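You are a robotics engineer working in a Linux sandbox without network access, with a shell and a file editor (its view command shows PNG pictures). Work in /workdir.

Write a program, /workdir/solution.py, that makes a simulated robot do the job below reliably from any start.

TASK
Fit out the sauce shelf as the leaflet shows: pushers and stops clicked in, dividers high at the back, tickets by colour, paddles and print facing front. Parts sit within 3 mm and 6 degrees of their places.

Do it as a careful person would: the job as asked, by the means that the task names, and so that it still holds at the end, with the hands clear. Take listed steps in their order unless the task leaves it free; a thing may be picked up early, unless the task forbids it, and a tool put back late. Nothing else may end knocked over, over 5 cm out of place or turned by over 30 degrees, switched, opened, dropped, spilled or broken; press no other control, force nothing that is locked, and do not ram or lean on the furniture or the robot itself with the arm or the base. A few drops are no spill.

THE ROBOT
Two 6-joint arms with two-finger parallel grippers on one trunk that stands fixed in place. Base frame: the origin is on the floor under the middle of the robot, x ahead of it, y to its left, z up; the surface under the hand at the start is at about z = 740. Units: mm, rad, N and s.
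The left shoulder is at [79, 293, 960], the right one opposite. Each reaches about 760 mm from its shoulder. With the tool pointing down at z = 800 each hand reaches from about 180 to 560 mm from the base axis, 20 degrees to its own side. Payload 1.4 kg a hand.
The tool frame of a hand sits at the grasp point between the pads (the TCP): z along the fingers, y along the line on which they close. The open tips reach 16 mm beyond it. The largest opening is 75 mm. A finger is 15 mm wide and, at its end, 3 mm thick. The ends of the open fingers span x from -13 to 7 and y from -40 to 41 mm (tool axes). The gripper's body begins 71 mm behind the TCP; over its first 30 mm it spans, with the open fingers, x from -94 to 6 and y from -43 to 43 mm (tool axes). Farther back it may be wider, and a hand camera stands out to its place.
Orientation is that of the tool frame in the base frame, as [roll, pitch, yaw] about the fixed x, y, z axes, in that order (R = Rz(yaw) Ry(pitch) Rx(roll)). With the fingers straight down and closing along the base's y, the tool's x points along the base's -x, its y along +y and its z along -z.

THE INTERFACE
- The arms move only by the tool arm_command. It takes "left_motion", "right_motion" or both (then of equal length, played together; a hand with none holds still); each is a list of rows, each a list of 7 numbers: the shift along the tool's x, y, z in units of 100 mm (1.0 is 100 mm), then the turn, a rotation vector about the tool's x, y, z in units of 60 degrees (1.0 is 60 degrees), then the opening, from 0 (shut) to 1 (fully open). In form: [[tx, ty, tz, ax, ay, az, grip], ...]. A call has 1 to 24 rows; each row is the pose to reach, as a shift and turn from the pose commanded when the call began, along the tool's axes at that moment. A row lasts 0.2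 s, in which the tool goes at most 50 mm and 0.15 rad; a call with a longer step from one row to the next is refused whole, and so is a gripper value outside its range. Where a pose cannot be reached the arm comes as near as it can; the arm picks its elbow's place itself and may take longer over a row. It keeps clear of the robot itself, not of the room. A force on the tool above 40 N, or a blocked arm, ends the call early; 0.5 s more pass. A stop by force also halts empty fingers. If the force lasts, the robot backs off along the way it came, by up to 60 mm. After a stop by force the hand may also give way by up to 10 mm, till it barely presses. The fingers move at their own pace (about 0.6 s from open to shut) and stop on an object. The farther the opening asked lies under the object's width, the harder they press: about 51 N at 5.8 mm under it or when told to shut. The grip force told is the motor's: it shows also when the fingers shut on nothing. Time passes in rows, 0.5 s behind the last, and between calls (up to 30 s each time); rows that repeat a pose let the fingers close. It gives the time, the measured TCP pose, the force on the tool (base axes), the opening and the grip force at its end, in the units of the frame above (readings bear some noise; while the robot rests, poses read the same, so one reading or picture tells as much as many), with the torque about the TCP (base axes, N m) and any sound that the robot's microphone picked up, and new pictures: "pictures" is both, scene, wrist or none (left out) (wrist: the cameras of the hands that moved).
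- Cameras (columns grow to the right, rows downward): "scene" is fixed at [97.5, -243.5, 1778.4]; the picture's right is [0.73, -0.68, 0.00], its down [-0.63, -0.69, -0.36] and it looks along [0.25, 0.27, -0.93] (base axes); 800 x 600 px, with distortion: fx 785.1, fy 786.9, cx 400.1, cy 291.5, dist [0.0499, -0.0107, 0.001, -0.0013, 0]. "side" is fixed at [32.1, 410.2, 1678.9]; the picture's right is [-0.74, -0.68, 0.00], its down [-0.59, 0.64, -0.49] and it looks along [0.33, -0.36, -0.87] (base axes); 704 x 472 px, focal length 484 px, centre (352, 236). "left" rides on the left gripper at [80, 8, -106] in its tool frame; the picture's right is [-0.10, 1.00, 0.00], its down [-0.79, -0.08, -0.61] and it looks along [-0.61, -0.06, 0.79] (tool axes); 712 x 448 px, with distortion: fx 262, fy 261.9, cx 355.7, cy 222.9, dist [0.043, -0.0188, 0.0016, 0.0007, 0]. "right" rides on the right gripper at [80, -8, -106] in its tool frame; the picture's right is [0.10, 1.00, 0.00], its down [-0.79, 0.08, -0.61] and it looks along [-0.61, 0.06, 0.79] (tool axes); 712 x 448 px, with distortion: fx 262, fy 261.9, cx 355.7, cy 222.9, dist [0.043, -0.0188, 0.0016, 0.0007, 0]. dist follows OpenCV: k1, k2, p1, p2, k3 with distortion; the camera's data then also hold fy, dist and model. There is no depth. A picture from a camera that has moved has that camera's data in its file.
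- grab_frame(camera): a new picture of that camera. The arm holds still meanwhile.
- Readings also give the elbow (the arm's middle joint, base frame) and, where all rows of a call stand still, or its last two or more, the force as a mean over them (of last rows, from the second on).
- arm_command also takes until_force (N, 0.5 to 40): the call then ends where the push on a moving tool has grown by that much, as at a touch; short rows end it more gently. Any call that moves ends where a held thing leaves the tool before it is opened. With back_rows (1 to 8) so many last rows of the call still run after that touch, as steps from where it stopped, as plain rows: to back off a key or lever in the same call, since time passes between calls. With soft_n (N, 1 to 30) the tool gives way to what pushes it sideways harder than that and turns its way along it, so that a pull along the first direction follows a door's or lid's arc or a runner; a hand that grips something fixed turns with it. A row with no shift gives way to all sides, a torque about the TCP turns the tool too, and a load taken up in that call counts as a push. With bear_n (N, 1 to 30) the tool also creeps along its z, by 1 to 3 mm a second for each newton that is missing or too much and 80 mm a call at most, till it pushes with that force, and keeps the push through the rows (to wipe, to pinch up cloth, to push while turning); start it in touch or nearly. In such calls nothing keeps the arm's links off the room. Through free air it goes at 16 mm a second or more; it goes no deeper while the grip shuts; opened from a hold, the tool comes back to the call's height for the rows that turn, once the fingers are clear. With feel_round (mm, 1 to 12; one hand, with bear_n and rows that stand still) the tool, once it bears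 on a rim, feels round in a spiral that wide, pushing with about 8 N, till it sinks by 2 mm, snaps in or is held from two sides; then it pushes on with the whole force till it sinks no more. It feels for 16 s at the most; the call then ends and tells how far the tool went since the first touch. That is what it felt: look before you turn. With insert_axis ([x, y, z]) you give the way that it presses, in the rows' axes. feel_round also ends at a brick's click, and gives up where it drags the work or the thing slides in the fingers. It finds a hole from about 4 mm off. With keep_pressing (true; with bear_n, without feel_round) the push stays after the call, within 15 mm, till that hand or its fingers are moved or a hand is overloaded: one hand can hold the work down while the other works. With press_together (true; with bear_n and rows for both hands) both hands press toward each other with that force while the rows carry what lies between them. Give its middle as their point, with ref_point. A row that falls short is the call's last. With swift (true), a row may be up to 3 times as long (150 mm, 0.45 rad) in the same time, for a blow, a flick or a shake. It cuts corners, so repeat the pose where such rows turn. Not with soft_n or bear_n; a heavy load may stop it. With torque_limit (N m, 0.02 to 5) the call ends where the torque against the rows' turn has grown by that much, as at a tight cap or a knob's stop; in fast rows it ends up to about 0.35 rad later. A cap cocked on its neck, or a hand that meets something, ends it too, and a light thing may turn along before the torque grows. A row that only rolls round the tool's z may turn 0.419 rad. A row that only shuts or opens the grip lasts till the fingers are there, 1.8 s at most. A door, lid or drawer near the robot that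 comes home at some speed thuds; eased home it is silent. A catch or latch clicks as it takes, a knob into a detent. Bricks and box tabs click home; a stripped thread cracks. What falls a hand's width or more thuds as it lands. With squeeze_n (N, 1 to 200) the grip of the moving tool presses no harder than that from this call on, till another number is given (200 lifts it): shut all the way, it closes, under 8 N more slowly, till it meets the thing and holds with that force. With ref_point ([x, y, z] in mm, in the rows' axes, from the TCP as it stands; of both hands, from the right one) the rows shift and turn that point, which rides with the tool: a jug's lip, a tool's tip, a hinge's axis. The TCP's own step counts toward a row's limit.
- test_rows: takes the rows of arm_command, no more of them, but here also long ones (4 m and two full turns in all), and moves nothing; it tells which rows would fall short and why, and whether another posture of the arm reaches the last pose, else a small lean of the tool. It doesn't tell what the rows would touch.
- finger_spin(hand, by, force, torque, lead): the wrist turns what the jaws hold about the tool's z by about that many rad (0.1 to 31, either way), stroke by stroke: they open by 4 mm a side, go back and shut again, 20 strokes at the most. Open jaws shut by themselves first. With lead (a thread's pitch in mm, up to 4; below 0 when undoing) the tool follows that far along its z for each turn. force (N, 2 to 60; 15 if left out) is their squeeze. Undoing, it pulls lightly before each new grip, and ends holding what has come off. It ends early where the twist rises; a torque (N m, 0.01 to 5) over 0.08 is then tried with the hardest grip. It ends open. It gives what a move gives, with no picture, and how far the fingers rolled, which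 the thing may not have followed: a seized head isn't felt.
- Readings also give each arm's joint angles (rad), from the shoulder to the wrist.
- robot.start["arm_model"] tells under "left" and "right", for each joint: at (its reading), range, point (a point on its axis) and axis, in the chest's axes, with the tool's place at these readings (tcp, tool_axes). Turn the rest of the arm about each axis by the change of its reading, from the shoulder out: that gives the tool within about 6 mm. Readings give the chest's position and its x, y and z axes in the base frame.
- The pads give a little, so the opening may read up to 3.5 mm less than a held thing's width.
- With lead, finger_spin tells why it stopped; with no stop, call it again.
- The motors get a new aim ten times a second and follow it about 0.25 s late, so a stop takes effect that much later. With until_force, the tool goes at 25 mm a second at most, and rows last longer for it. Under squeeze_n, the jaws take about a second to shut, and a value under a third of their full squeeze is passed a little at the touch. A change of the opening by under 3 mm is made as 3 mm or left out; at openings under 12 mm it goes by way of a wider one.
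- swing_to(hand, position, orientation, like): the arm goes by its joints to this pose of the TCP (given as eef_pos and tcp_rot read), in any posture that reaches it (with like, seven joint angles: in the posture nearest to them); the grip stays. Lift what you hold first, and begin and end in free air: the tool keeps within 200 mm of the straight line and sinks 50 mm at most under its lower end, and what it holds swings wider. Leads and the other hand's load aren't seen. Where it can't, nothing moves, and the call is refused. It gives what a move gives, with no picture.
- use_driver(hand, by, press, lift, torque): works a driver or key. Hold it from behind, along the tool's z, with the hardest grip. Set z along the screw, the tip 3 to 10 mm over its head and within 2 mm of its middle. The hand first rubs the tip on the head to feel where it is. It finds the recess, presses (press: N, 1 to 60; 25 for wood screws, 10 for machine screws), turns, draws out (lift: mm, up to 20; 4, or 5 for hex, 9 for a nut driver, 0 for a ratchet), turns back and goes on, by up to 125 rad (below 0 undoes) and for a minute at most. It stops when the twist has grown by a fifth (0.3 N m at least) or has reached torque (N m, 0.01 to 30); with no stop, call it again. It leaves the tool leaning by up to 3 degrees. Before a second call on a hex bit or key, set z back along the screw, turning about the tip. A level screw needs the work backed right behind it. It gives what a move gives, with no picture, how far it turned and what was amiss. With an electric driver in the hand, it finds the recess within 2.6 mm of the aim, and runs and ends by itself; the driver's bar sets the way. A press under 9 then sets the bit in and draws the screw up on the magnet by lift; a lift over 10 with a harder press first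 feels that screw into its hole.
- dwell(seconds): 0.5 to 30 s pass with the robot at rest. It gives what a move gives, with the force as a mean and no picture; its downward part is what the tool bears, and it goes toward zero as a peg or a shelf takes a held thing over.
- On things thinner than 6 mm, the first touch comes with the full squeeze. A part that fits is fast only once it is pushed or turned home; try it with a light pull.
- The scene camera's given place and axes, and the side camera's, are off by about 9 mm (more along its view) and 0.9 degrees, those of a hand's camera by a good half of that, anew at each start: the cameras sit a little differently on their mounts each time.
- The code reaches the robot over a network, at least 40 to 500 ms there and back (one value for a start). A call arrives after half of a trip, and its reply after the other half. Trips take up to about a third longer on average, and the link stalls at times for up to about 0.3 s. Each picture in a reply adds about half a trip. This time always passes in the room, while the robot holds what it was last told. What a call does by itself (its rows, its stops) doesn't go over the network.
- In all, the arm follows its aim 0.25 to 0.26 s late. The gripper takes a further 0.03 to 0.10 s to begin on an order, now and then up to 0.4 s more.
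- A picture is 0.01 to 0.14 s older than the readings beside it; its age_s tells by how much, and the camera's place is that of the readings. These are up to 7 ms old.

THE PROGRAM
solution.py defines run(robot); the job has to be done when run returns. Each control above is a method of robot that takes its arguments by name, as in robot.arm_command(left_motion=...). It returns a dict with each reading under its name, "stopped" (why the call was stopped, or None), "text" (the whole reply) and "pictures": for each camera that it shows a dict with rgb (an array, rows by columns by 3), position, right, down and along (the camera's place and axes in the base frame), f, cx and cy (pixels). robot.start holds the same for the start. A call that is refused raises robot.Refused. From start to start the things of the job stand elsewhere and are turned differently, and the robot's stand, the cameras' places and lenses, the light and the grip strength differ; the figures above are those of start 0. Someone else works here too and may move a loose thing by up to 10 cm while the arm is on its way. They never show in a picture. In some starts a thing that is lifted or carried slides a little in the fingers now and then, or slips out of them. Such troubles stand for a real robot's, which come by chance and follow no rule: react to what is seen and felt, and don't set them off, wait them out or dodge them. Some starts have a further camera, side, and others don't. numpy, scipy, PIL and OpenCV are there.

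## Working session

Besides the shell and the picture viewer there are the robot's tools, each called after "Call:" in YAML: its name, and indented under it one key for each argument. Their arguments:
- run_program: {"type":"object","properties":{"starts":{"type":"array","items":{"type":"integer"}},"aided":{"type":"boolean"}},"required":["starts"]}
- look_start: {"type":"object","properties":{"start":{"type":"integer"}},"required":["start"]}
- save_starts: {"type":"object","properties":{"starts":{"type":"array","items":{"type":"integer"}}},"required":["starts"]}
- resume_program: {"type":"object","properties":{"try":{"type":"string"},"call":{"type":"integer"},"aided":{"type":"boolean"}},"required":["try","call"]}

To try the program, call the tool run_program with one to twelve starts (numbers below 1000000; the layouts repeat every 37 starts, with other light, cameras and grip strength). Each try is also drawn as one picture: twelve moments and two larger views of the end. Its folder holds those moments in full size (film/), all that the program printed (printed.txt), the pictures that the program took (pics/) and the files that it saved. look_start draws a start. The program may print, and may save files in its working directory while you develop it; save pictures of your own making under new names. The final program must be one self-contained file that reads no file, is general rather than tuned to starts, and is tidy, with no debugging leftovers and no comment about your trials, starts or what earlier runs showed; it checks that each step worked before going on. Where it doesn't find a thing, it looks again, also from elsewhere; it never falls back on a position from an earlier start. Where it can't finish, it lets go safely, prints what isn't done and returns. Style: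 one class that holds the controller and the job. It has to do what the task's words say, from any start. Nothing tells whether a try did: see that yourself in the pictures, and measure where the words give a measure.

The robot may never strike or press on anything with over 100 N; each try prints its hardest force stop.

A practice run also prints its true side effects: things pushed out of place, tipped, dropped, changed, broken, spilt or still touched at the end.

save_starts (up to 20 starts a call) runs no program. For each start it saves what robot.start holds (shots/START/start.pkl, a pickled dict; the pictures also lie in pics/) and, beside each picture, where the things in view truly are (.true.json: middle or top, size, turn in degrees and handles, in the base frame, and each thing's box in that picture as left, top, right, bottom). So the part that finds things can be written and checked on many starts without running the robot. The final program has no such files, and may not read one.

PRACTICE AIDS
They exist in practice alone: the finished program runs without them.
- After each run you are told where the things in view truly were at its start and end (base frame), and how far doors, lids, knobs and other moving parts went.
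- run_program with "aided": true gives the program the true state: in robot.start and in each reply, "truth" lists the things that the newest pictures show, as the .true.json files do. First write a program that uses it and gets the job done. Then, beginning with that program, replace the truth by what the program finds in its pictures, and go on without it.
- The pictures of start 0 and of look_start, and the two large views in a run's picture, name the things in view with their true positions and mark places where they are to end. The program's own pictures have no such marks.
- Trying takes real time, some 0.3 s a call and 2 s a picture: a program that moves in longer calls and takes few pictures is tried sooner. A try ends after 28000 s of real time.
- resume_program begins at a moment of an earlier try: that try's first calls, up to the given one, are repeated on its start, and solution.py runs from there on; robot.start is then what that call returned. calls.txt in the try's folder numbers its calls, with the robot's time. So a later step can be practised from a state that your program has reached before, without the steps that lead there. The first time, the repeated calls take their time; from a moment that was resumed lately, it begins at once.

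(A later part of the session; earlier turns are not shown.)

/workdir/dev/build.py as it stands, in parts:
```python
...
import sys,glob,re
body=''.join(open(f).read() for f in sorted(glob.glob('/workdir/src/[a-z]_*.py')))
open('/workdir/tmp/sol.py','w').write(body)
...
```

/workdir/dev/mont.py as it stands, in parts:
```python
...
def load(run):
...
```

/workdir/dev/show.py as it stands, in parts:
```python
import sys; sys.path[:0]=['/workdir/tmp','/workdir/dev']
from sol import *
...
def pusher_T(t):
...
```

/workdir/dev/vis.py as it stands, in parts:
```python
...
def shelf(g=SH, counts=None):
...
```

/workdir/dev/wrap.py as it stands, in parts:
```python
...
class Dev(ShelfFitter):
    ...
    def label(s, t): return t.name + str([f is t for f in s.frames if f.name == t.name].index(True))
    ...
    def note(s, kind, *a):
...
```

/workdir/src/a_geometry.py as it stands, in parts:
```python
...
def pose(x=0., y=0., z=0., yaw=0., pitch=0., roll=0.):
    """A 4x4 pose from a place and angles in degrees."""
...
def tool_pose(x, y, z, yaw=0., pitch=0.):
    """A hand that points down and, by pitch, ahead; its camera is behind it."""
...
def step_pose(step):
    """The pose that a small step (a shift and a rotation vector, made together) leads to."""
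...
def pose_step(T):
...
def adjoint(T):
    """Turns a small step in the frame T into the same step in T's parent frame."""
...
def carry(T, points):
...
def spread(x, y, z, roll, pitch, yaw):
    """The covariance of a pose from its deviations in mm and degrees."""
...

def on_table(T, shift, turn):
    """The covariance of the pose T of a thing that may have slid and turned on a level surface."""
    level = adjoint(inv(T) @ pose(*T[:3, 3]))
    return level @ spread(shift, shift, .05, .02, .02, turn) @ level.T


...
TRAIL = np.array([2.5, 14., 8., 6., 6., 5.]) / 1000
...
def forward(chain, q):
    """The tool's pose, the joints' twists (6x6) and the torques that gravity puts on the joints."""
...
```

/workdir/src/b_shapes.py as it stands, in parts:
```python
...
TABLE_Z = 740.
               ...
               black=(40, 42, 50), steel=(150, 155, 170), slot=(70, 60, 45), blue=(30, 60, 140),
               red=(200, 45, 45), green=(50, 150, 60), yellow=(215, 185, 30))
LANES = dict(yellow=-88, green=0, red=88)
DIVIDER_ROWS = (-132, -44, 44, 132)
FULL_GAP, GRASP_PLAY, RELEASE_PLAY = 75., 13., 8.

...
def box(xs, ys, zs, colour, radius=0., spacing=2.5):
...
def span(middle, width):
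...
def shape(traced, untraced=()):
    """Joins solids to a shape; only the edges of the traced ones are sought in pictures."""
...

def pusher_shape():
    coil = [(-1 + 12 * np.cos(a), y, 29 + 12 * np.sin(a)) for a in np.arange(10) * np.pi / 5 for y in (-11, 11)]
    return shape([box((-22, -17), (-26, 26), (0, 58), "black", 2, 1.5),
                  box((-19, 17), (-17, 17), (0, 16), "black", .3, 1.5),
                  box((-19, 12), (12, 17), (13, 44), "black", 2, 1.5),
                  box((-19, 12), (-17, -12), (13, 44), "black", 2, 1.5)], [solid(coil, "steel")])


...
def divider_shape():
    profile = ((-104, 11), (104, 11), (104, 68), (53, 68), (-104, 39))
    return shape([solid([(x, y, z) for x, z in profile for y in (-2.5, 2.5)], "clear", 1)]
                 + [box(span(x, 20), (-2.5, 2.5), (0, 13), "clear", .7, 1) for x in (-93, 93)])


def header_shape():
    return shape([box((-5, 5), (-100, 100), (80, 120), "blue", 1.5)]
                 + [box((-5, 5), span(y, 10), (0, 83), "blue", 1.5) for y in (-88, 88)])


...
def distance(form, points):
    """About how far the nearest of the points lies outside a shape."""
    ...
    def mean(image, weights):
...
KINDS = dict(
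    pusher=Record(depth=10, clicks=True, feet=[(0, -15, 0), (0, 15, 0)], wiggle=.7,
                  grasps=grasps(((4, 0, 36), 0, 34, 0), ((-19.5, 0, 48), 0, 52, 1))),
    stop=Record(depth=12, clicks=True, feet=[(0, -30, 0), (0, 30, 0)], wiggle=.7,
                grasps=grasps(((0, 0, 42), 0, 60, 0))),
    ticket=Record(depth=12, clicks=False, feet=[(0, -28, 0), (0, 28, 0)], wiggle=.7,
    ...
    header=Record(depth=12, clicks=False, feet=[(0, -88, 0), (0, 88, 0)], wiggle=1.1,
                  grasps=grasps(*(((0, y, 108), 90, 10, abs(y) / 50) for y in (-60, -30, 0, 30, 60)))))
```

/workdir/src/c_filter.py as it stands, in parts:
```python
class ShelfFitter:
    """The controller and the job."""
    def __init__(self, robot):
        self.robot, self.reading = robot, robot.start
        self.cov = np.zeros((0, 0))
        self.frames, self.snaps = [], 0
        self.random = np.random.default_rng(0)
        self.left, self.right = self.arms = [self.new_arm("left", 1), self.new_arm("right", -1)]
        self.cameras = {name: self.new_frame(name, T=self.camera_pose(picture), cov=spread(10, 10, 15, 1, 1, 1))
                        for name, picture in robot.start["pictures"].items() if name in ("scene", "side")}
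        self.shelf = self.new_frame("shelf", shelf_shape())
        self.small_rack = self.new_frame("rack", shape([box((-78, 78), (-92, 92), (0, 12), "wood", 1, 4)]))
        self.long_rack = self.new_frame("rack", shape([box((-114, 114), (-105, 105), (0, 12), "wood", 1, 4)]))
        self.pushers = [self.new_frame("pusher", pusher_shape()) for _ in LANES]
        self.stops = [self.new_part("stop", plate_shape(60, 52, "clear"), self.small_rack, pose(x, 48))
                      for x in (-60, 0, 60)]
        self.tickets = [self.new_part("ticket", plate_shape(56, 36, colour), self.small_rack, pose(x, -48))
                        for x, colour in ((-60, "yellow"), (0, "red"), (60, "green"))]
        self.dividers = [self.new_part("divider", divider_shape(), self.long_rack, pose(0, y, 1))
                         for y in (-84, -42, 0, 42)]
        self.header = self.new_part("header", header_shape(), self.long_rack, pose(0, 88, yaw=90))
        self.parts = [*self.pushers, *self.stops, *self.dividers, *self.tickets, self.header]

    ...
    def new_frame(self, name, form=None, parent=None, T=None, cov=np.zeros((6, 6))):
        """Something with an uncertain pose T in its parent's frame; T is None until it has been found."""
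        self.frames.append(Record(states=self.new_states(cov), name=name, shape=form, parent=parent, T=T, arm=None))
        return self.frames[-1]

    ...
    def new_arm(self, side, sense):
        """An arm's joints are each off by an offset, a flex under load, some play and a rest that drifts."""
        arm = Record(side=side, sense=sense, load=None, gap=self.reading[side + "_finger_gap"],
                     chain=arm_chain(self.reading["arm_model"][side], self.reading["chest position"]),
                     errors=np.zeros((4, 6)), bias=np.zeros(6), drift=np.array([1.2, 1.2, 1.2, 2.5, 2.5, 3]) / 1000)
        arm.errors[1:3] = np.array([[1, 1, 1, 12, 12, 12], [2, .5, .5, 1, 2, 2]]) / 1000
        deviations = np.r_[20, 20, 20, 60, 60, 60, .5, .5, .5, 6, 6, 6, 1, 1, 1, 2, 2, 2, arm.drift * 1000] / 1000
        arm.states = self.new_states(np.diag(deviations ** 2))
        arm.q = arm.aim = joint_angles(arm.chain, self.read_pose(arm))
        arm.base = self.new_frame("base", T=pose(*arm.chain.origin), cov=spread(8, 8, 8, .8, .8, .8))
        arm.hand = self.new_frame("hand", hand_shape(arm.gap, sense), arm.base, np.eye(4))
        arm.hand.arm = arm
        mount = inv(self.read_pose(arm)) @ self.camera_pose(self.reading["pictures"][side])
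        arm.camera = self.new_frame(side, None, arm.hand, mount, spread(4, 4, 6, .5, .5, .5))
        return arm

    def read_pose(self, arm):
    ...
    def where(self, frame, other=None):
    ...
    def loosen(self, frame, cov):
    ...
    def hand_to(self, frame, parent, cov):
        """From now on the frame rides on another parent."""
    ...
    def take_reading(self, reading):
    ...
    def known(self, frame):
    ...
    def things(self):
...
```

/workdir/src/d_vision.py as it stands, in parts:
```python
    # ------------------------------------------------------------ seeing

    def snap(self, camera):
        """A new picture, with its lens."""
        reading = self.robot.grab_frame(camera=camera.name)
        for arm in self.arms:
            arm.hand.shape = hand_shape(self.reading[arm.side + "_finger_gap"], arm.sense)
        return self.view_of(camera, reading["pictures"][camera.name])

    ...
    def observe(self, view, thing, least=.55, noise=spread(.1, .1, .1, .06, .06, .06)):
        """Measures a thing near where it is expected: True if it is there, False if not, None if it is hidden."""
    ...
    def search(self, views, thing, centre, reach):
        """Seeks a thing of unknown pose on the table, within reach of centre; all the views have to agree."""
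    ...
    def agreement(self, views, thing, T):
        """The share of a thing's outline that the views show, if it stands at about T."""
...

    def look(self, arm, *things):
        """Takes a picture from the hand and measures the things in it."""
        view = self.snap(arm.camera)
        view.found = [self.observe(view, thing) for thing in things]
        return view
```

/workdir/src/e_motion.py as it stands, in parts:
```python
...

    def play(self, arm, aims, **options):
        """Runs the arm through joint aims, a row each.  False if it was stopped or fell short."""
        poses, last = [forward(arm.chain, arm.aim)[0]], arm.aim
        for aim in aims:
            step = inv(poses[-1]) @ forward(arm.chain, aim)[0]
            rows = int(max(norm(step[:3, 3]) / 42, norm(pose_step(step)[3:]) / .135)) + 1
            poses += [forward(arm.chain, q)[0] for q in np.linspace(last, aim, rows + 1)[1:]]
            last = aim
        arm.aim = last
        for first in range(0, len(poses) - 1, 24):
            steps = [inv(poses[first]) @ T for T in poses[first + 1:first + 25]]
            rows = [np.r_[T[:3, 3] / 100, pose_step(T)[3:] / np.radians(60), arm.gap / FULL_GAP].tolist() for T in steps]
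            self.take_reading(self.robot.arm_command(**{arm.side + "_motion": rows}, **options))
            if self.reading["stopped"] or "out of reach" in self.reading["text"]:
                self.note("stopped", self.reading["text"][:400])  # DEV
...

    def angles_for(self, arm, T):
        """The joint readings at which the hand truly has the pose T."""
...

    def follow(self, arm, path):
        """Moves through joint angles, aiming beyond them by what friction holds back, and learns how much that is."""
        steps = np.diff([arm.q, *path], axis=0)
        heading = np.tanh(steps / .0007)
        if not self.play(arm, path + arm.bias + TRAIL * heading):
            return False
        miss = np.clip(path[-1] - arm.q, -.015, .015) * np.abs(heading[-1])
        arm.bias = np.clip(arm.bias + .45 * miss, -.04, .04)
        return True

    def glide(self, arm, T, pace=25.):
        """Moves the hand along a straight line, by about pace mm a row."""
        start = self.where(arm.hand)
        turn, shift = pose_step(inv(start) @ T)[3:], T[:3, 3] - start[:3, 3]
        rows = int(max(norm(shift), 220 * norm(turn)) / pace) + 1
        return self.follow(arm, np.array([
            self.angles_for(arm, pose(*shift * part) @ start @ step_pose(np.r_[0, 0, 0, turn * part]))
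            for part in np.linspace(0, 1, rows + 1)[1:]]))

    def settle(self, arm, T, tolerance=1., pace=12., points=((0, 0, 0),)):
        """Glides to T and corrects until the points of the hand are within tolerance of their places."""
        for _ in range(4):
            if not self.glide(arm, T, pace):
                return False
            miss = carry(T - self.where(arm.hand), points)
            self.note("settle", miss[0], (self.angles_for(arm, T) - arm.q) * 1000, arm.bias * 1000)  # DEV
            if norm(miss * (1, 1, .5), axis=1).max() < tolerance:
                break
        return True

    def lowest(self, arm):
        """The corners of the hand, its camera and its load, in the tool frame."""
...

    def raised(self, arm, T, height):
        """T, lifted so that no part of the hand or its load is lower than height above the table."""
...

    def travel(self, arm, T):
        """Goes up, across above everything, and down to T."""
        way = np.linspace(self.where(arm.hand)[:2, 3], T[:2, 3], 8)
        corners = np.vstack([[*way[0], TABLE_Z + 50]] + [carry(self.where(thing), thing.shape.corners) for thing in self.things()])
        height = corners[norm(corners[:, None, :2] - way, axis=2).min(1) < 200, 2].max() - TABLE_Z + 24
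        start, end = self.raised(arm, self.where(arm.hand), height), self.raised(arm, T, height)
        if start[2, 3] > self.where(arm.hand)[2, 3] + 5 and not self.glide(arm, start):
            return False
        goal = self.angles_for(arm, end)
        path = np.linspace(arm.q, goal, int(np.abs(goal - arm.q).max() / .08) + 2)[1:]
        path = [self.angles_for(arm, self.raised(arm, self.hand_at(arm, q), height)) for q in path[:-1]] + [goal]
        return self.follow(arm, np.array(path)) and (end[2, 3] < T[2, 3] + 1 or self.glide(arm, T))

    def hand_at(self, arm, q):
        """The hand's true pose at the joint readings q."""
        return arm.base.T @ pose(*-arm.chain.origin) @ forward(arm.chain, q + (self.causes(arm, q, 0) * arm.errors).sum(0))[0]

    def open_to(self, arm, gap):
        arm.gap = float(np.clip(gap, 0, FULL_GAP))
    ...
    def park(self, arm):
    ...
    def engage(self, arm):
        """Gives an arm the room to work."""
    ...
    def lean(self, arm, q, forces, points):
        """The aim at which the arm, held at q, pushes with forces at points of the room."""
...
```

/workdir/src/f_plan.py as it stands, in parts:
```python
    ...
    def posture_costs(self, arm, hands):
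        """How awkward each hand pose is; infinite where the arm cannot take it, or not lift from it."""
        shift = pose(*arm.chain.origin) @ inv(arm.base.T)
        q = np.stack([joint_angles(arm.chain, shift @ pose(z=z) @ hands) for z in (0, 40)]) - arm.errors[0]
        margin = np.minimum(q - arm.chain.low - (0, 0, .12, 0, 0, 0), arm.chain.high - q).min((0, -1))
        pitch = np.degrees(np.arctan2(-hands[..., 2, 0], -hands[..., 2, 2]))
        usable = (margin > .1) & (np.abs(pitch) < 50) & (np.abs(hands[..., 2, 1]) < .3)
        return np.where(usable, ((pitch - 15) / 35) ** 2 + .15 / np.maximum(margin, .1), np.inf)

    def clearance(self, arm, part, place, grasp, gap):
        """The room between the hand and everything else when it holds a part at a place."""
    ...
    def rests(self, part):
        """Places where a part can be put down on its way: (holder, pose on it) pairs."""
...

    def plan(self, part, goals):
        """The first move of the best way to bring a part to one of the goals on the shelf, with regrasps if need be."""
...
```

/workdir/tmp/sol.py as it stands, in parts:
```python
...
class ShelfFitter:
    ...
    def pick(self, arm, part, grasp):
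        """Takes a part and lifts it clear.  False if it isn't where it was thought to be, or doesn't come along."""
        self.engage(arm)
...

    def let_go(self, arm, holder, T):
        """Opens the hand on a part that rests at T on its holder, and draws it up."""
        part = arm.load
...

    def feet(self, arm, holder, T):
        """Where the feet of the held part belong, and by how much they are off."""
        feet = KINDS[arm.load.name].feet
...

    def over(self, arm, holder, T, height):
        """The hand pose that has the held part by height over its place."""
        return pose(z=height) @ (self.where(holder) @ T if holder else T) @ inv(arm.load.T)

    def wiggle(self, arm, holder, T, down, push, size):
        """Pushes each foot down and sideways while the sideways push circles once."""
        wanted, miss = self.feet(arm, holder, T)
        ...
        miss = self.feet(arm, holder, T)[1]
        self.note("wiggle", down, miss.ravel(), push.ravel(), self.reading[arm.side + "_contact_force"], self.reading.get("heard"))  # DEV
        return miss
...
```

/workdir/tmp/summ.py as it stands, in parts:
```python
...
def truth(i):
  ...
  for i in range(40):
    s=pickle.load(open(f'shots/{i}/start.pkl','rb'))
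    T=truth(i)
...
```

```bash
cd /workdir && python - <<'EOF'
def sub(f,a,b,n=1):
    p='/workdir/src/'+f; s=open(p).read(); assert s.count(a)>=1,(f,a); open(p,'w').write(s.replace(a,b))
def cut(f,a,b,new):
    p='/workdir/src/'+f; s=open(p).read(); i=s.index(a); j=s.index(b,i) if b else len(s); open(p,'w').write(s[:i]+new+s[j:])
open('/workdir/dev/ed.py','w').write('''def sub(f,a,b):
    import glob
    p=glob.glob('/workdir/src/'+f+'*.py')[0]; s=open(p).read(); assert s.count(a)>=1,(f,a); open(p,'w').write(s.replace(a,b))
def cut(f,a,b,new):
    import glob
    p=glob.glob('/workdir/src/'+f+'*.py')[0]; s=open(p).read(); i=s.index(a); j=s.index(b,i) if b else len(s); open(p,'w').write(s[:i]+new+s[j:])
''')
cut('a_geometry.py','def on_table','# ------','''def seen_from(T, cov):
    """A covariance of steps in a frame, as one of steps in the frame T that lies in it."""
    return adjoint(inv(T)) @ cov @ adjoint(inv(T)).T


def on_table(T, shift, turn):
    """The covariance of the pose T of a thing that may have slid and turned on a level surface."""
    return seen_from(pose(*-T[:3, 3]) @ T, spread(shift, shift, .05, .02, .02, turn))


def in_hand(T, shift, turn):
    """The covariance of the pose T of a thing that may have slid and turned between the pads."""
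    return seen_from(T, spread(shift, .1, shift, .1, turn, .1))


''')
sub('b_shapes.py','def pusher_shape','''def rack_shape(length, width):
    sides = span(0, length), span(0, width)
    return shape([box(*sides, (11.5, 11.7), "wood", 0, 4)], [box(*sides, (0, 11.5), "shade")])


def pusher_shape''')
sub('b_shapes.py','yellow=(215, 185, 30))','yellow=(215, 185, 30), shade=(120, 90, 60))')
sub('b_shapes.py','(80, 120), "blue"','(82, 118), "blue"')
sub('b_shapes.py','(0, 83), "blue"','(0, 85), "blue"')
sub('b_shapes.py','(104, 68), (53, 68), (-104, 39))','(104, 68), (53, 68), (-104, 40))')
sub('b_shapes.py','for y in (-60, -30, 0, 30, 60)','for y in range(-75, 76, 25)')
sub('c_filter.py','shape([box((-78, 78), (-92, 92), (0, 12), "wood", 1, 4)])','rack_shape(156, 184)')
sub('c_filter.py','shape([box((-114, 114), (-105, 105), (0, 12), "wood", 1, 4)])','rack_shape(228, 210)')
sub('c_filter.py','''        self.parts = [''','''        self.holders = [self.shelf, self.small_rack, self.long_rack]
        self.parts = [''')
sub('c_filter.py','self.frames, self.snaps = [], 0','self.frames, self.fitted, self.snaps, self.drawn = [], [], 0, False')
cut('d_vision.py','    def look(self',None,'''    def measure(self, view, thing):
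        """Observes a thing; if it isn't just where it is expected, allows for its having slid."""
        held = thing.parent is not None and thing.parent.arm is not None
        if held:
            self.loosen(thing, in_hand(thing.T, .5, 1))
        found, cov = self.observe(view, thing, .7), self.cov.copy()
        if found is False:
            self.loosen(thing, in_hand(thing.T, 4, 10) if held else on_table(thing.T, 6, 5))
            found = self.observe(view, thing, .7, spread(1, 1, 1, .3, .3, .3))
            if not found:
                self.cov = cov
                found = self.observe(view, thing)
        return found

    def look(self, arm, *things):
        """Takes a picture from the hand, gets its bearings from what stands around, and measures the things."""
        view = self.snap(arm.camera)
        for holder in sorted(filter(self.known, self.holders), key=lambda holder: norm((holder.T - view.T)[:3, 3])):
            if holder not in things:
                self.observe(view, holder, .7)
        view.missing = [thing for thing in things if not self.measure(view, thing)]
        return view

''')
cut('e_motion.py','    def play','    def angles_for','''    def play(self, arm, aims):
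        """Runs the arm through joint aims, a row each."""
        poses, last = [forward(arm.chain, arm.aim)[0]], arm.aim
        for aim in aims:
            step = inv(poses[-1]) @ forward(arm.chain, aim)[0]
            rows = int(max(norm(step[:3, 3]) / 42, norm(pose_step(step)[3:]) / .135)) + 1
            poses += [forward(arm.chain, q)[0] for q in np.linspace(last, aim, rows + 1)[1:]]
            last = aim
        arm.aim = last
        for first in range(0, len(poses) - 1, 24):
            steps = [inv(poses[first]) @ T for T in poses[first + 1:first + 25]]
            rows = [[*T[:3, 3] / 100, *pose_step(T)[3:] / np.radians(60), arm.gap / FULL_GAP] for T in steps]
            self.take_reading(self.robot.arm_command(**{arm.side + "_motion": np.array(rows).tolist()}))
            if self.reading["stopped"] or "out of reach" in self.reading["text"]:
                self.note("stopped", self.reading["text"][:400])  # DEV
                arm.aim, arm.aim_known = arm.q + arm.bias, False
                raise RuntimeError(f"the {arm.side} arm stopped short ({self.reading['stopped'] or 'out of reach'})")

    def regain_aim(self, arm):
        """Rows count from the last aim, which a stop leaves unknown; an absolute order sets it again."""
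        place, turn, angles = (self.reading[arm.side + key] for key in ("_eef_pos", "_tcp_rot", "_joint angles"))
        aim = arm.q
        self.take_reading(self.robot.swing_to(hand=arm.side, position=place, orientation=turn, like=angles))
        arm.aim, arm.bias, arm.aim_known = aim, np.zeros(6), True

''')
cut('e_motion.py','    def follow','    def lowest','''    def follow(self, arm, path):
        """Moves through joint angles, aiming beyond them by what friction holds back, and learns how much that is."""
        heading = np.tanh(np.diff([arm.q, *path], axis=0) / .0007)
        self.play(arm, path + arm.bias + TRAIL * heading)
        if norm((forward(arm.chain, path[-1])[0] - self.read_pose(arm))[:3, 3]) > 15:
            raise RuntimeError(f"something is in the {arm.side} hand's way")
        miss = np.clip(path[-1] - arm.q, -.015, .015) * np.abs(heading[-1])
        arm.bias = np.clip(arm.bias + .45 * miss, -.04, .04)

    def glide(self, arm, T, pace=25.):
        """Moves the hand along a straight line, by about pace mm a row."""
        start = self.where(arm.hand)
        turn, shift = pose_step(inv(start) @ T)[3:], T[:3, 3] - start[:3, 3]
        rows = int(max(norm(shift), 220 * norm(turn)) / pace) + 1
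        self.follow(arm, np.array([
            self.angles_for(arm, pose(*shift * share) @ start @ step_pose(np.r_[0, 0, 0, turn * share]))
            for share in np.linspace(0, 1, rows + 1)[1:]]))

    def settle(self, arm, T, tolerance, pace, points=((0, 0, 0),)):
        """Glides to T and corrects until the points of the hand are within tolerance of their places."""
        for _ in range(4):
            self.glide(arm, T, pace)
            miss = carry(T - self.where(arm.hand), points)
            self.note("settle", miss[0], (self.angles_for(arm, T) - arm.q) * 1000, arm.bias * 1000)  # DEV
            if norm(miss * (1, 1, .5), axis=1).max() < tolerance:
                break

''')
cut('e_motion.py','    def travel','    def hand_at','''    def travel(self, arm, T):
        """Goes up, across above everything, and down to T."""
        here = self.where(arm.hand)
        way = np.linspace(here[:2, 3], T[:2, 3], 8)
        corners = np.vstack([[*way[0], TABLE_Z + 58]] + [carry(self.where(thing), thing.shape.corners)
                                                         for thing in self.things() if thing is not arm.load])
        height = corners[norm(corners[:, None, :2] - way, axis=2).min(1) < 200, 2].max() - TABLE_Z + 24
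        start, end = self.raised(arm, here, height), self.raised(arm, T, height)
        if start[2, 3] > here[2, 3] + 5:
            self.glide(arm, start)
        goal = self.angles_for(arm, end)
        path = np.linspace(arm.q, goal, int(np.abs(goal - arm.q).max() / .08) + 2)[1:-1]
        self.follow(arm, np.array([*(self.angles_for(arm, self.raised(arm, self.hand_at(arm, q), height))
                                     for q in path), goal]))
        if end[2, 3] > T[2, 3] + 1:
            self.glide(arm, T)

''')
sub('c_filter.py','load=None, gap=','load=None, aim_known=True, gap=')
sub('f_plan.py','for z in (0, 40)','for z in (0, 35)')
sub('f_plan.py','(np.abs(pitch) < 50)','(-50 < pitch) & (pitch < 85)')
cut('f_plan.py','    def plan',None,'''    def plan(self, part, goal):
        """The first move of the best way to bring a part to its goal on the shelf, with regrasps if need be."""
        places = [(None, self.where(part)), (self.shelf, goal), *self.rests(part)]
        poses = np.array([self.where(holder) @ T if holder else T for holder, T in places])
        holds = list(itertools.product(self.arms, KINDS[part.name].grasps))
        hands = poses[:, None] @ np.array([grasp.T for grasp in KINDS[part.name].grasps])
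        costs = np.hstack([self.posture_costs(arm, hands) for arm in self.arms]) + [grasp.cost for _, grasp in holds]
        detour = 4 + norm(poses[:, :2, 3] - poses[0, :2, 3], axis=1) / 400
        checked = set()
        while len(checked) < 1500:
            total, layers, best = np.r_[0, np.full(len(places) - 1, np.inf)], [], (np.inf, 0)
            for moves in range(1, 5):
                taken = total[:, None] + costs
                put = taken.min(0) + costs
                layers.append((taken.argmin(0), put.argmin(1)))
                total = put.min(1) + detour
                best = min(best, (total[1], moves))
                total[:2] = np.inf
            (cost, moves), place, steps = best, 1, []
            if cost == np.inf:
                break
            for sources, means in layers[moves - 1::-1]:
                steps += [(place, means[place]), (sources[means[place]], means[place])]
                place = steps[-1][0]
            if checked.issuperset(steps):
                place, hold = steps[-2]
                return Record(cost=cost, part=part, arm=holds[hold][0], grasp=holds[hold][1], holder=places[place][0],
                              T=places[place][1], final=moves == 1)
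            for place, hold in set(steps) - checked:
                arm, grasp = holds[hold]
                gap = grasp.width + (RELEASE_PLAY if place == 1 else GRASP_PLAY)
                room = self.clearance(arm, part, poses[place], grasp, gap)
                costs[place, hold] += 2 / min(room, 6) - 1 / 3 if room > 2 else np.inf
                checked.add((place, hold))
        return None

''')
EOF
cat > src/g_handle.py <<'EOF'
    # ------------------------------------------------------------ handling

    def holds(self, arm):
        return abs(self.reading[arm.side + "_finger_gap"] - arm.grasp.width + 1) < 2.8

    def require(self, arm, *things):
        """Measures things from the hand; one that isn't there is marked to be sought."""
        for thing in self.look(arm, *things).missing:
            if thing is not arm.load:
                thing.doubted = True
                raise RuntimeError(f"the {thing.name} isn't where it was")
        if arm.load and not self.holds(arm):
            raise RuntimeError(f"the {arm.load.name} has left the hand")

    def pick(self, arm, part, grasp):
        """Takes a part and lifts it clear."""
        self.engage(arm)
        arm.gap, arm.grasp = min(grasp.width + GRASP_PLAY, FULL_GAP), grasp
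        self.travel(arm, self.raised(arm, pose(z=45) @ self.where(part) @ grasp.T, 72))
        self.require(arm, part)
        self.glide(arm, pose(z=28) @ self.where(part) @ grasp.T, 10)
        self.settle(arm, self.where(part) @ grasp.T, 1.5, 8)
        self.require(arm, part)
        self.note("grasp", part.name, pose_step(grasp.T @ self.where(part, arm.hand)) * [1, 1, 1, 57, 57, 57])  # DEV
        if norm((self.where(part) @ grasp.T - self.where(arm.hand))[:3, 3]) > 2:
            self.settle(arm, self.where(part) @ grasp.T, 1.5, 8)
        self.open_to(arm, 0)
        if not self.holds(arm):
            raise RuntimeError(f"the hand missed the {part.name}")
        self.hand_to(part, arm.hand, seen_from(inv(grasp.T), spread(.7, 1, .7, 1.5, 1.5, 1.5)))
        arm.load = part
        self.glide(arm, pose(z=22) @ self.where(arm.hand), 6)
        self.glide(arm, pose(z=30) @ self.where(arm.hand))
        self.require(arm, part)
        self.note("held", part.name, pose_step(grasp.T @ part.T) * [1, 1, 1, 57, 57, 57], self.reading[arm.side + "_finger_gap"])  # DEV

    def relax(self, arm):
        self.play(arm, np.linspace(arm.aim, arm.q + arm.bias, 4)[1:])

    def let_go(self, arm, holder, T, cov):
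        """Opens the hand on a part that rests at T on its holder, and draws it up."""
        self.relax(arm)
        self.open_to(arm, arm.grasp.width + RELEASE_PLAY)
        self.put(arm.load, holder, T, cov)
        arm.load = None
        self.glide(arm, pose(z=40) @ self.where(arm.hand), 10)

    def feet(self, arm, holder, T):
        """Where the feet of the held part belong, and by how much they are off."""
        feet = KINDS[arm.load.name].feet
        wanted = carry(self.where(holder) @ T, feet)
        return wanted, carry(self.where(arm.load), feet) - wanted

    def over(self, arm, holder, T, height):
        """The hand pose that has the held part by height over its place."""
        return pose(z=height) @ (self.where(holder) @ T if holder else T) @ inv(arm.load.T)

    def wiggle(self, arm, holder, T, down, push, size):
        """Pushes each foot down and sideways while the sideways push circles once."""
        wanted, miss = self.feet(arm, holder, T)
        q = self.angles_for(arm, self.over(arm, holder, T, miss[:, 2].mean()))
        angles = self.random.uniform(0, 2 * np.pi, 2) + np.pi / 2 * np.outer(range(4), (1, self.random.choice((-1, 1))))
        circles = size * np.dstack([np.cos(angles), np.sin(angles)])
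        share = .5 + np.clip((miss[:, 2] - miss[:, 2].mean()) / 3, -.5, .5)
        self.play(arm, [self.lean(arm, q, np.c_[push + circle, -down * share], wanted) for circle in [*circles, 0]])
        miss = self.feet(arm, holder, T)[1]
        self.note("wiggle", down, miss.ravel(), push.ravel(), self.reading[arm.side + "_contact_force"], self.reading.get("heard"))  # DEV
        return miss

    def seat(self, arm, holder, T):
        """Feels the held part into its place, pushes it home and lets go."""
        part, kind = arm.load, KINDS[arm.load.name]
        snaps = self.snaps
        self.travel(arm, self.over(arm, holder, T, kind.depth + 14))
        for _ in range(6):
            self.require(arm, holder, part)
            self.settle(arm, self.over(arm, holder, T, kind.depth + 3), 1.5, 6, carry(part.T, kind.feet))
            push, miss = np.zeros((2, 2)), self.feet(arm, holder, T)[1]
            self.note("above", miss.ravel())  # DEV
            for _ in range(7):
                inside = miss[:, 2].max() < kind.depth - 3
                miss = self.wiggle(arm, holder, T, 7 if inside else 4, push, kind.wiggle)
                push = np.clip(push - .1 * np.clip(miss[:, :2], -2, 2), -1, 1)
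                if miss[:, 2].max() < 4:
                    break
            self.loosen(holder, on_table(holder.T, .7, .2))
            if miss[:, 2].max() < 4:
                for force in (14, 22, 30, 36) if kind.clicks else (8,):
                    if self.snaps == snaps:
                        self.wiggle(arm, holder, T, force, 0 * push, kind.wiggle)
                if not kind.clicks or self.snaps > snaps:
                    return self.let_go(arm, holder, T, spread(.5, .5, 1.5, 1.5, 1.5, 1))
            self.relax(arm)
            self.glide(arm, self.over(arm, holder, T, kind.depth + 8), 6)
        raise RuntimeError(f"the {part.name} doesn't go in")

    def set_down(self, arm, holder, T):
        """Stands the held part on a level surface and lets go."""
        part = arm.load
        self.travel(arm, self.over(arm, holder, T, 18))
        self.require(arm, part)
        self.settle(arm, self.over(arm, holder, T, 3), 2, 6)
        self.play(arm, [self.lean(arm, self.angles_for(arm, self.over(arm, holder, T, -1)), (0, 0, -force),
                                  carry(self.where(part), part.shape.middle)) for force in (2, 3, 4)])
        self.let_go(arm, holder, T, on_table(T, 2.5, 3))

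    def back_off(self, arm):
        """After a mishap: lets go of what isn't properly held, and rises into free air."""
        if arm.load and not self.holds(arm):
            self.put(arm.load, None, self.where(arm.load))
            arm.load.doubted, arm.load = True, None
        arm.bias = np.zeros(6)
        self.relax(arm)
        if not arm.load:
            self.open_to(arm, max(arm.gap, self.reading[arm.side + "_finger_gap"] + 5))
        self.glide(arm, pose(z=10) @ self.raised(arm, self.where(arm.hand), 90), 10)
        if not arm.aim_known:
            self.regain_aim(arm)

EOF
cat > src/h_job.py <<'EOF'
    # ------------------------------------------------------------ finding things

    def views_round(self, centre):
        """Pictures of a spot from three sides, taken with the nearer hand."""
        arm = self.left if centre[1] > 0 else self.right
        self.engage(arm)
        arm.gap, views, way = 0., [], centre - arm.chain.origin[:2]
        spot = pose(*arm.chain.origin[:2], yaw=np.degrees(np.arctan2(way[1], way[0]))) @ pose(np.clip(norm(way), 220, 420))
        for yaw in (-65, 0, 65):
            self.travel(arm, self.raised(arm, spot @ pose(yaw=yaw) @ tool_pose(-50, 0, TABLE_Z), 138))
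            views.append(self.look(arm))
        return views

    def sight(self, thing):
        """Seeks a thing with the fixed cameras."""
        for arm in self.arms:
            self.park(arm)
        for camera in self.cameras.values():
            view = self.snap(camera)
            if self.search([view], thing, (470, 0), 500):
                self.observe(view, thing)
                self.loosen(thing, on_table(thing.T, 4, 1))
                return True
        return False

    def spots_for(self, thing):
        """Where to look for a thing: where it was last, where the fixed cameras see it, then all over the table."""
        if self.known(thing):
            yield carry(self.where(thing), thing.shape.middle)[:2]
        if self.sight(thing):
            spot, thing.T = carry(thing.T, thing.shape.middle)[:2], None
            yield spot
        yield from np.array([(280., -280.), (480., -280.), (360., 0.), (280., 280.), (480., 280.)])

    def find(self, thing):
        """Finds a thing that hasn't been seen yet, or wasn't where it had been."""
        thing.doubted = False
        if thing in self.holders and self.sight(thing):
            return
        for spot in self.spots_for(thing):
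            views = self.views_round(spot)
            if self.known(thing) and self.agreement(views, thing, self.where(thing)) > .65:
                self.loosen(thing, spread(2, 2, 1, 1, 1, 2))
                return
            thing.T = None
            for other in self.holders + self.parts:
                if other.T is None and self.search(views, other, spot, 260):
                    self.observe(views[-1], other)
            if self.known(thing):
                return
        raise RuntimeError(f"a {thing.name} is nowhere to be seen")

    def calibrate(self, arm):
        """Shows the hand's camera its fingers and the shelf in several postures."""
        self.engage(arm)
        x, y = self.shelf.T[:2, 3]
        for number, (back, aside, up, yaw, pitch, gap) in enumerate((
                (70, 60, 170, 0, 10, 75), (20, 110, 130, 65, 15, 35), (130, 40, 110, -15, 0, 8), (40, 60, 120, 5, 32, 55))):
            arm.gap = gap
            self.travel(arm, tool_pose(x - back, y + arm.sense * aside, TABLE_Z + up, -arm.sense * yaw, pitch))
            view = self.snap(arm.camera)
            self.observe(view, arm.hand)
            if number == 0:
                self.observe(view, self.shelf, noise=spread(3, 3, 3, 1, 1, 1))
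            for thing in self.holders:
                self.observe(view, thing, .7)
        arm.calibrated = True

    def take_stock(self):
        """Makes sure that the arms are calibrated and that the place of everything is known."""
        for thing in self.holders:
            if thing.doubted or thing.T is None:
                self.find(thing)
        for arm in self.arms:
            if not arm.calibrated:
                self.calibrate(arm)
        for thing in self.parts:
            if thing.doubted or thing.T is None:
                self.find(thing)
        if self.table is None:
            corners = np.vstack([carry(self.where(thing), thing.shape.corners) for thing in self.things()])
            self.table = ConvexHull(corners[:, :2]).equations

    # ------------------------------------------------------------ the job

    def draw_shelf(self):
        """Draws the shelf a little nearer by its front rail, if its back is out of reach and the way is clear."""
        near = pose(-SHELF_DRAW) @ self.shelf.T
        if self.drawn or self.plan(self.header, HEADER_PLACE) or any(
                distance(self.shelf.shape, carry(inv(near) @ thing.T, thing.shape.corners)) < 6
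                for thing in self.things() if thing.parent is None and thing is not self.shelf):
            return
        arm, hook = self.left if near[1, 3] > 0 else self.right, tool_pose(-62, 0, 30, pitch=20)
        self.engage(arm)
        arm.gap = FULL_GAP
        self.travel(arm, self.shelf.T @ pose(10, 0, 25) @ hook)
        self.require(arm, self.shelf)
        self.settle(arm, self.shelf.T @ pose(8) @ hook, 1.5, 8)
        self.drawn = True
        for _ in range(8):
            rest = (self.shelf.T - near)[0, 3]
            self.note("draw", float(rest), self.where(arm.hand, self.shelf)[:3, 3])  # DEV
            if rest < 4:
                break
            before = self.where(arm.hand)
            self.play(arm, [self.lean(arm, self.angles_for(arm, pose(-way) @ self.shelf.T @ hook), (-4, 0, -1), before[:3, 3])
                            for way in np.linspace(0, min(rest - 2, 14), 4)])
            self.shelf.T = pose(min(0, (self.where(arm.hand, self.shelf) - hook)[0, 3])) @ self.shelf.T
            self.loosen(self.shelf, on_table(self.shelf.T, 3, 1))
            self.require(arm, self.shelf)
        self.relax(arm)
        self.glide(arm, self.shelf.T @ pose(12, 0, 25) @ hook, 8)

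    def sits(self, part, goal):
        """Whether a part is seen within half the tolerance of its place."""
        miss = pose_step(inv(goal) @ self.where(part, self.shelf))
        self.note("sits", self.label(part), miss * [1, 1, 1, 57, 57, 57])  # DEV
        return norm(miss[:3]) < 2.2 and norm(miss[3:]) < np.radians(5)

    def advance(self, parts, goal):
        """Makes the next move toward having one of the parts at the goal."""
        self.take_stock()
        if not any(arm.load for arm in self.arms):
            self.draw_shelf()
            moves = [move for move in (self.plan(part, goal) for part in parts if part not in self.fitted) if move]
            if not moves:
                raise RuntimeError(f"no hand can bring a {parts[0].name} to its place")
            self.move = move = min(moves, key=lambda move: move.cost)
            self.note("move", self.label(move.part), move.arm.side, "cost", float(move.cost), move.grasp.T[:3, 3], move.grasp.T[:3, 2], "to", move.T[:3, 3], move.T[:3, 0], move.final)  # DEV
            self.pick(move.arm, move.part, move.grasp)
        move = self.move
        if move.part.name == "pusher" and not move.final:
            self.set_down(move.arm, move.holder, move.T)
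        else:
            self.seat(move.arm, move.holder, move.T)
            self.require(move.arm, self.shelf, move.part)
        if move.final and self.sits(move.part, goal):
            self.fitted.append(move.part)

    def steps(self):
        """The leaflet's steps as (parts that will do, place); each kind begins at the far side from its supply."""
        lanes = sorted(LANES.values(), reverse=True)
        return ([(self.pushers, pose(48, y, 14)) for y in lanes] + [(self.stops, pose(-79, y, 10)) for y in lanes]
                + [(self.dividers, pose(0, y, 11)) for y in DIVIDER_ROWS]
                + [([ticket], pose(-106, y, 10)) for ticket, y in zip(self.tickets, lanes)]
                + [([self.header], HEADER_PLACE)])

    def work(self):
        steps, mishaps, shaken = self.steps(), 0, False
        while len(self.fitted) < len(steps) and mishaps < MOST_MISHAPS:
            try:
                if shaken:
                    for arm in self.arms:
                        self.back_off(arm)
                    shaken = False
                self.note("mark", len(self.fitted))  # DEV
                self.advance(*steps[len(self.fitted)])
            except (RuntimeError, self.robot.Refused) as mishap:
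                print("Trying again:", mishap)
                self.note("MISHAP", str(mishap))  # DEV
                mishaps, shaken = mishaps + 1, True
        for arm in self.arms:
            self.park(arm)
        if len(self.fitted) < len(steps):
            print("Not fitted:", ", ".join(parts[0].name for parts, _ in steps[len(self.fitted):]))


def run(robot):
    ShelfFitter(robot).work()
EOF
python - <<'EOF'
import sys; sys.path.insert(0,'/workdir/dev')
from ed import *
sub('c_','((-60, "yellow"), (0, "red"), (60, "green"))','((0, "red"), (60, "green"), (-60, "yellow"))')
sub('c_','load=None, aim_known=True, gap=','load=None, aim_known=True, calibrated=False,\n                     gap=')
sub('c_','T=T, arm=None))','T=T, arm=None,\n                                  doubted=False))')
sub('c_','        self.random =','        self.table = self.move = None\n        self.random =')
sub('b_','FULL_GAP, GRASP_PLAY','HEADER_PLACE = pose(101, 0, 10)\nSHELF_DRAW, MOST_MISHAPS = 42., 3\nFULL_GAP, GRASP_PLAY')
EOF
echo '
def main(F): F.work()' > dev/x1.py
cat > tmp/u4.py <<'EOF'
import sys,pickle,time; sys.path[:0]=['tmp','dev']
from show import *
from summ import truth
for i in map(int,sys.argv[1:]):
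    s=pickle.load(open(f'shots/{i}/start.pkl','rb')); TT=truth(i); t0=time.time()
    c=np.array([t for t in TT if 'header' in t['name']][0]['centre'][:2])+[10,-393]
    F=ShelfFitter(Record(start=s)); F.shelf.T=pose(*c,740); F.small_rack.T=pose(*(c+(55,-295)),740); F.long_rack.T=pose(*(c+(-10,305)),740)
    for p,t in zip(F.pushers,[t for t in TT if t['name']=='pusher']): p.T=pusher_T(t)
    F.table=ConvexHull(np.vstack([carry(F.where(t),t.shape.corners)[:,:2] for t in F.things()])).equations
    o=[]
    for parts,goal in F.steps():
        if not F.drawn and not F.plan(F.header,HEADER_PLACE): F.drawn=True; F.shelf.T[0,3]-=40; o.append('DRAW')
        for _ in range(5):
            M=[m for m in (F.plan(p,goal) for p in parts if p not in F.fitted and F.known(p)) if m]
            if not M: o.append('FAIL'); break
            m=min(M,key=lambda m:m.cost); H=F.where(m.part)@m.grasp.T; F.put(m.part,m.holder,m.T)
            o.append('%s%s%d%s%s'%(m.part.name[0].upper(),m.arm.side[0],round(np.degrees(np.arctan2(-H[2,0],-H[2,2]))),'*' if m.grasp.cost else '','' if m.final else '>'))
            if m.final: F.fitted.append(m.part); break
    print(i,c,*o,'%.1fs'%(time.time()-t0),flush=True)
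EOF
python dev/build.py dev/x1.py; export OMP_NUM_THREADS=1; (python tmp/u4.py 8 6 0 17 14 27 20 > tmp/o1 &  python tmp/u4.py 2 4 32 1 11 16 29 > tmp/o2; wait); cat tmp/o1 tmp/o2
```

```text
8 [410. -90.] Pr15 Pr7 Pr7 Sr15 Sr15 Sr15 Dr30 Dl30 Dl15 Dl7 Tr7 Tr7 Tr7 Hl45 1.8s
6 [410.  10.] Pr7> Pl15 Pr7 Pr7 Sr15 Sr15 Sr15 Dl30 Dl15 Dl15 Dl7 Tr7 Tr7 Tr7 Hl30 3.7s
0 [410.  60.] Pl15 Pr7> Pl15 Pr45> Pr15 Sr23 Sr15 Sr15 Dl23 Dl15 Dl15 Dl7 Tr7 Tr7 Tr7 Hl23 4.3s
17 [460. -90.] Pr23* Pr15 Pr7 Sr15 Sr15 Sr15 Dr38 Dl45 Dl23 Dl7 Tr23 Tr23 Tr23 Hl60* 2.4s
14 [460. -40.] Pr30* Pr15 Pr15 Sr15 Sr15 Sr23 Dl52 Dl30 Dl23 Dl7 Tr23 Tr23 Tr23 Hl52* 2.1s
27 [460.  10.] Pr7> Pl15 Pr23* Pr-37> Pr15 Sr23 Sr15 Sr23 Dl38 Dl23 Dl15 Dl7 Tr23 Tr23 Tr23 Hl52 3.2s
20 [460.  60.] Pl15 Pr30* Pr15> Pr-37> Pr15 Sr30 Sr15 Sr23 Dl30 Dl15 Dl15 Dl7 Tr23 Tr23 Tr23 Hl45 4.0s
2 [460. 110.] Pl7 Pr38* Pr7> Pl15 Sl38 Sr23 Sr23 Dl23 Dl15 Dl15 Dl7 Tr45 Tr23 Tr23 Hl45 2.3s
4 [510. -40.] Pr15> Pl23* Pr15> Pr-37> Pr23* Pr-38> Pr15 Sr23 Sr23 Sr30 Dl52* Dl38 Dl23 Dl15 Tr23 Tr30 Tr23 Hl75* 9.3s
32 [510.  10.] Pl45* Pr30* Pr23* Sr23 Sr23 Sr30 Dl45 Dl30 Dl23 Dl7 Tr23 Tr23 Tr23 Hl75* 2.6s
1 [510.  60.] DRAW Pr52* Pr30* Pr15> Pr-37> Pr15 Sr30 Sr23 Sr30 Dl30 Dl23 Dl15 Dl7 Tr23 Tr23 Tr23 Hl52 3.7s
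11 [560. -90.] DRAW Pr30* Pr23* Pr15 Sr23 Sr23 Sr38 Dr52* Dl52 Dl38 Dl23* Tr30 Tr38 Tr23 FAIL 2.3s
16 [560. -40.] DRAW Pr38* Pr23* Pr15> Pr-37> Pr15* Sr23 Sr23 Sr38 Dl52* Dl45 Dl30 Dl15 Tr23 Tr38 Tr23 FAIL 3.6s
29 [560.  10.] DRAW Pr45> Pl38* Pr-37> Pl30* Pr45> Pr23* Sr30 Sr23 Sr38 Dl52 Dl30 Dl23 Dl15 Tr23 Tr38 Tr23 FAIL 5.1s
```

Call:
run_program:
  starts: [0]

```text
start 0: the program ran to its end; ended at 194 s after 120 calls; force stops 0; side effects: none; picture: runs/016_start0/film.png
truly, at the start (base frame, mm): lane divider middle [400.0, 281.0, 775.0], turned -90.0 degrees; lane divider middle [400.0, 323.0, 775.0], turned -90.0 degrees; lane divider middle [400.0, 365.0, 775.0], turned -90.0 degrees; lane divider middle [400.0, 407.0, 775.0], turned -90.0 degrees; marinara ticket middle [465.0, -283.0, 758.0], turned -90.0 degrees; pesto ticket middle [525.0, -283.0, 758.0], turned -90.0 degrees; alfredo ticket middle [405.0, -283.0, 758.0], turned -90.0 degrees; header sign middle [400.0, 453.0, 800.0], turned 0.0 degrees; pusher middle [302.0, -149.0, 769.0], turned -97.0 degrees; front stop middle [405.0, -187.0, 766.0], turned -90.0 degrees; pusher middle [259.0, -238.0, 769.0], turned -63.0 degrees; front stop middle [465.0, -187.0, 766.0], turned -90.0 degrees; pusher middle [307.0, -332.0, 759.0], turned -147.0 degrees; front stop middle [525.0, -187.0, 766.0], turned -90.0 degrees; sauce shelf middle [410.0, 60.0, 752.0], turned -90.0 degrees; punch carrier middle [445.0, -685.0, 751.0], turned -90.0 degrees
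truly, at the end (base frame, mm): lane divider middle [400.0, 281.0, 775.0], turned -90.0 degrees; lane divider middle [400.0, 323.0, 775.0], turned -90.0 degrees; lane divider middle [400.0, 365.0, 775.0], turned -90.0 degrees; lane divider middle [400.0, 407.0, 775.0], turned -90.0 degrees; marinara ticket middle [465.0, -283.0, 758.0], turned -90.0 degrees; pesto ticket middle [525.0, -283.0, 758.0], turned -90.0 degrees; alfredo ticket middle [405.0, -283.0, 758.0], turned -90.0 degrees; header sign middle [400.0, 453.0, 800.0], turned 0.0 degrees; pusher middle [455.0, 148.0, 783.0], turned -90.0 degrees; front stop middle [405.0, -187.0, 766.0], turned -90.0 degrees; pusher middle [455.0, 60.0, 783.0], turned -90.0 degrees; front stop middle [465.0, -187.0, 766.0], turned -90.0 degrees; pusher middle [307.0, -332.0, 759.0], turned -147.0 degrees; front stop middle [525.0, -187.0, 766.0], turned -90.0 degrees; sealed dip cup middle [285.0, 598.0, 760.0], turned -90.0 degrees; frozen spinach stromboli middle [425.0, 598.0, 756.0], turned -93.0 degrees
Trying again: the pusher isn't where it was
Trying again: the right arm stopped short (out of reach)
Trying again: the pusher isn't where it was
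Not fitted: pusher, stop, stop, stop, divider, divider, divider, divider, ticket, ticket, ticket, header
calls 120 robot t 194.0 real 152 in calls 129
```

```bash
cd /workdir && cat > dev/lg <<'EOF'
#!/bin/bash
# lg RUN [from [to]] : the log without good fits
f=$(ls -d /workdir/runs/$1*|head -1)/log.txt
awk -F'[][]' -v a=${2:-0} -v b=${3:-99999} '$2+0>=a && $2+0<=b || $0!~/^\[/' $f | grep -v "${X:-try \|settle\|OK  sh}" | sed 's/  */ /g' | cut -c1-${W:-200}
EOF
chmod +x dev/lg; W=420 dev/lg 016; grep -c "OK  sh" runs/016_start0/log.txt
```

```text
[0] MARK 0
[31] fit shelf0 BAD sh 0.54 n 84 blur 0.4 chi 3 [ 1.39 0.13 -0.28 0.02 -0.07 -0.18]
[31] move pusher2 left cost 5.60 [ 0.33 0. 38.12] [ 0.26 0. -0.97] to [48. 88. 14.] [1. 0. 0.] True
[39] grasp pusher [-1.2 0.39 -2.79 0.28 0.17 0.13]
[44] held pusher [-0.83 -0.07 -2.7 0.02 0.22 -0.29] 33.20
[49] above [ 0.77 -0.02 14.93 0.64 -0.02 14.86]
[50] wiggle 4 [-5.15 1.43 9.78 -5.21 1.43 9.91] [0. 0. 0. 0.] [-2.4, 1.3, 0.2] None
[51] wiggle 4 [ 5. -0.49 9.91 4.9 -0.49 9.69] [ 0.2 -0.14 0.2 -0.14] [0.8, 1.2, 2.0] None
[52] wiggle 4 [-0.61 -0.35 8.85 -0.76 -0.35 8.55] [ 0. -0.09 0. -0.09] [-2.4, 0.2, 0.8] None
[53] wiggle 4 [-0.5 -0.76 7.01 -0.51 -0.77 6.9 ] [ 0.06 -0.06 0.08 -0.06] [-3.8, 0.7, 1.1] None
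[54] wiggle 4 [-0.31 -0.32 3.8 -0.4 -0.32 3.72] [0.11 0.02 0.13 0.02] [-4.1, 1.1, -0.3] None
[55] wiggle 14 [1.54 0.41 1.03 1.33 0.41 0.96] [0. 0. 0. 0.] [3.5, -1.9, 9.8] None
[56] wiggle 22 [ 2.37 -0.27 0.2 2.26 -0.27 0.06] [0. 0. 0. 0.] [1.2, -0.4, 20.0] snap
[60] sits pusher2 [ 0.44 -0.1 -0.93 -0.12 0.36 0.24]
[60] MARK 1
[60] move pusher1 right cost 8.53 [-23.17 0. 50.12] [ 0.26 0. -0.97] to [48. 0. 14.] [1. 0. 0.] True
[68] fit pusher1 BAD sh 0.59 n 153 blur 0.4 chi 1 [ 0.13 0.19 -0.08 -0. 0.01 -0.01]
[68] MISHAP the pusher isn't where it was
[74] MARK 1
[75] stopped t: 138.3
left_eef_pos: [237.2, 493.4, 969.8]
left_tcp_rot: [3.115, 0.025, -2.595]
left_contact_force: [-0.1, 0.8, -2.1]
left_ft_torque: [0.0, -0.02, 0.04]
left_finger_gap: 47.1
left_gripper_force: 0.0
left_joint angles: [-0.778, 0.098, 0.0, 1.759, 1.255, 1.59, -0.232]
left_elbow: [93.1, 332.2, 1223.1]
right_eef_pos: [238.1, -244.8, 856.3]
right_tcp_rot: [3.085, 0.239, -2.708]
right_contact_force: 
[75] MISHAP the right arm stopped short (out of reach)
[82] MARK 1
[82] move pusher1 right cost 8.53 [-23.17 0. 50.12] [ 0.26 0. -0.97] to [48. 0. 14.] [1. 0. 0.] True
[91] grasp pusher [-2.9 0.79 -2.06 0.1 0.41 0.14]
[98] held pusher [-1.19 0.17 -1.64 -0.1 0.78 0.27] 51.10
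[104] above [ 0.09 -0.63 13.14 0.14 -0.63 13.18]
[105] wiggle 4 [ 1.92 -5.31 9.05 2.02 -5.32 8.64] [0. 0. 0. 0.] [1.5, 1.6, 3.5] None
[106] wiggle 4 [ 0.53 -3.59 8.96 0.54 -3.59 8.63] [-0.19 0.2 -0.2 0.2 ] [5.9, 6.5, 3.9] None
[107] wiggle 4 [ 0.15 -3.61 8.54 0.12 -3.62 8.11] [-0.25 0.4 -0.25 0.4 ] [-0.9, -2.9, 3.8] None
[108] wiggle 4 [ 0.99 -2.93 8.99 1. -2.94 8.69] [-0.26 0.6 -0.27 0.6 ] [3.1, 2.8, 5.3] None
[109] wiggle 4 [-0.14 0.5 3.69 -0.16 0.5 3.75] [-0.36 0.8 -0.37 0.8 ] [4.8, 2.3, 0.3] None
[110] wiggle 14 [ 0.62 -0.78 -0.61 0.62 -0.78 -0.74] [-0. 0. -0. 0.] [-2.5, -2.0, 9.6] snap
[114] sits pusher1 [ 0.46 -0.1 -0.82 -0.11 0.14 0.13]
[114] MARK 2
[114] move pusher0 right cost 14.35 [ 8.1 -0. 34.9] [-0.87 0. -0.5 ] to [-25.33 -93.76 14. ] [-0.5 -0.87 0. ] False
[118] fit pusher0 BAD sh 0.53 n 138 blur 0.5 chi 8 [-0.07 0.57 -0.76 0.71 -0.09 0.01]
[118] MISHAP the pusher isn't where it was
86
```

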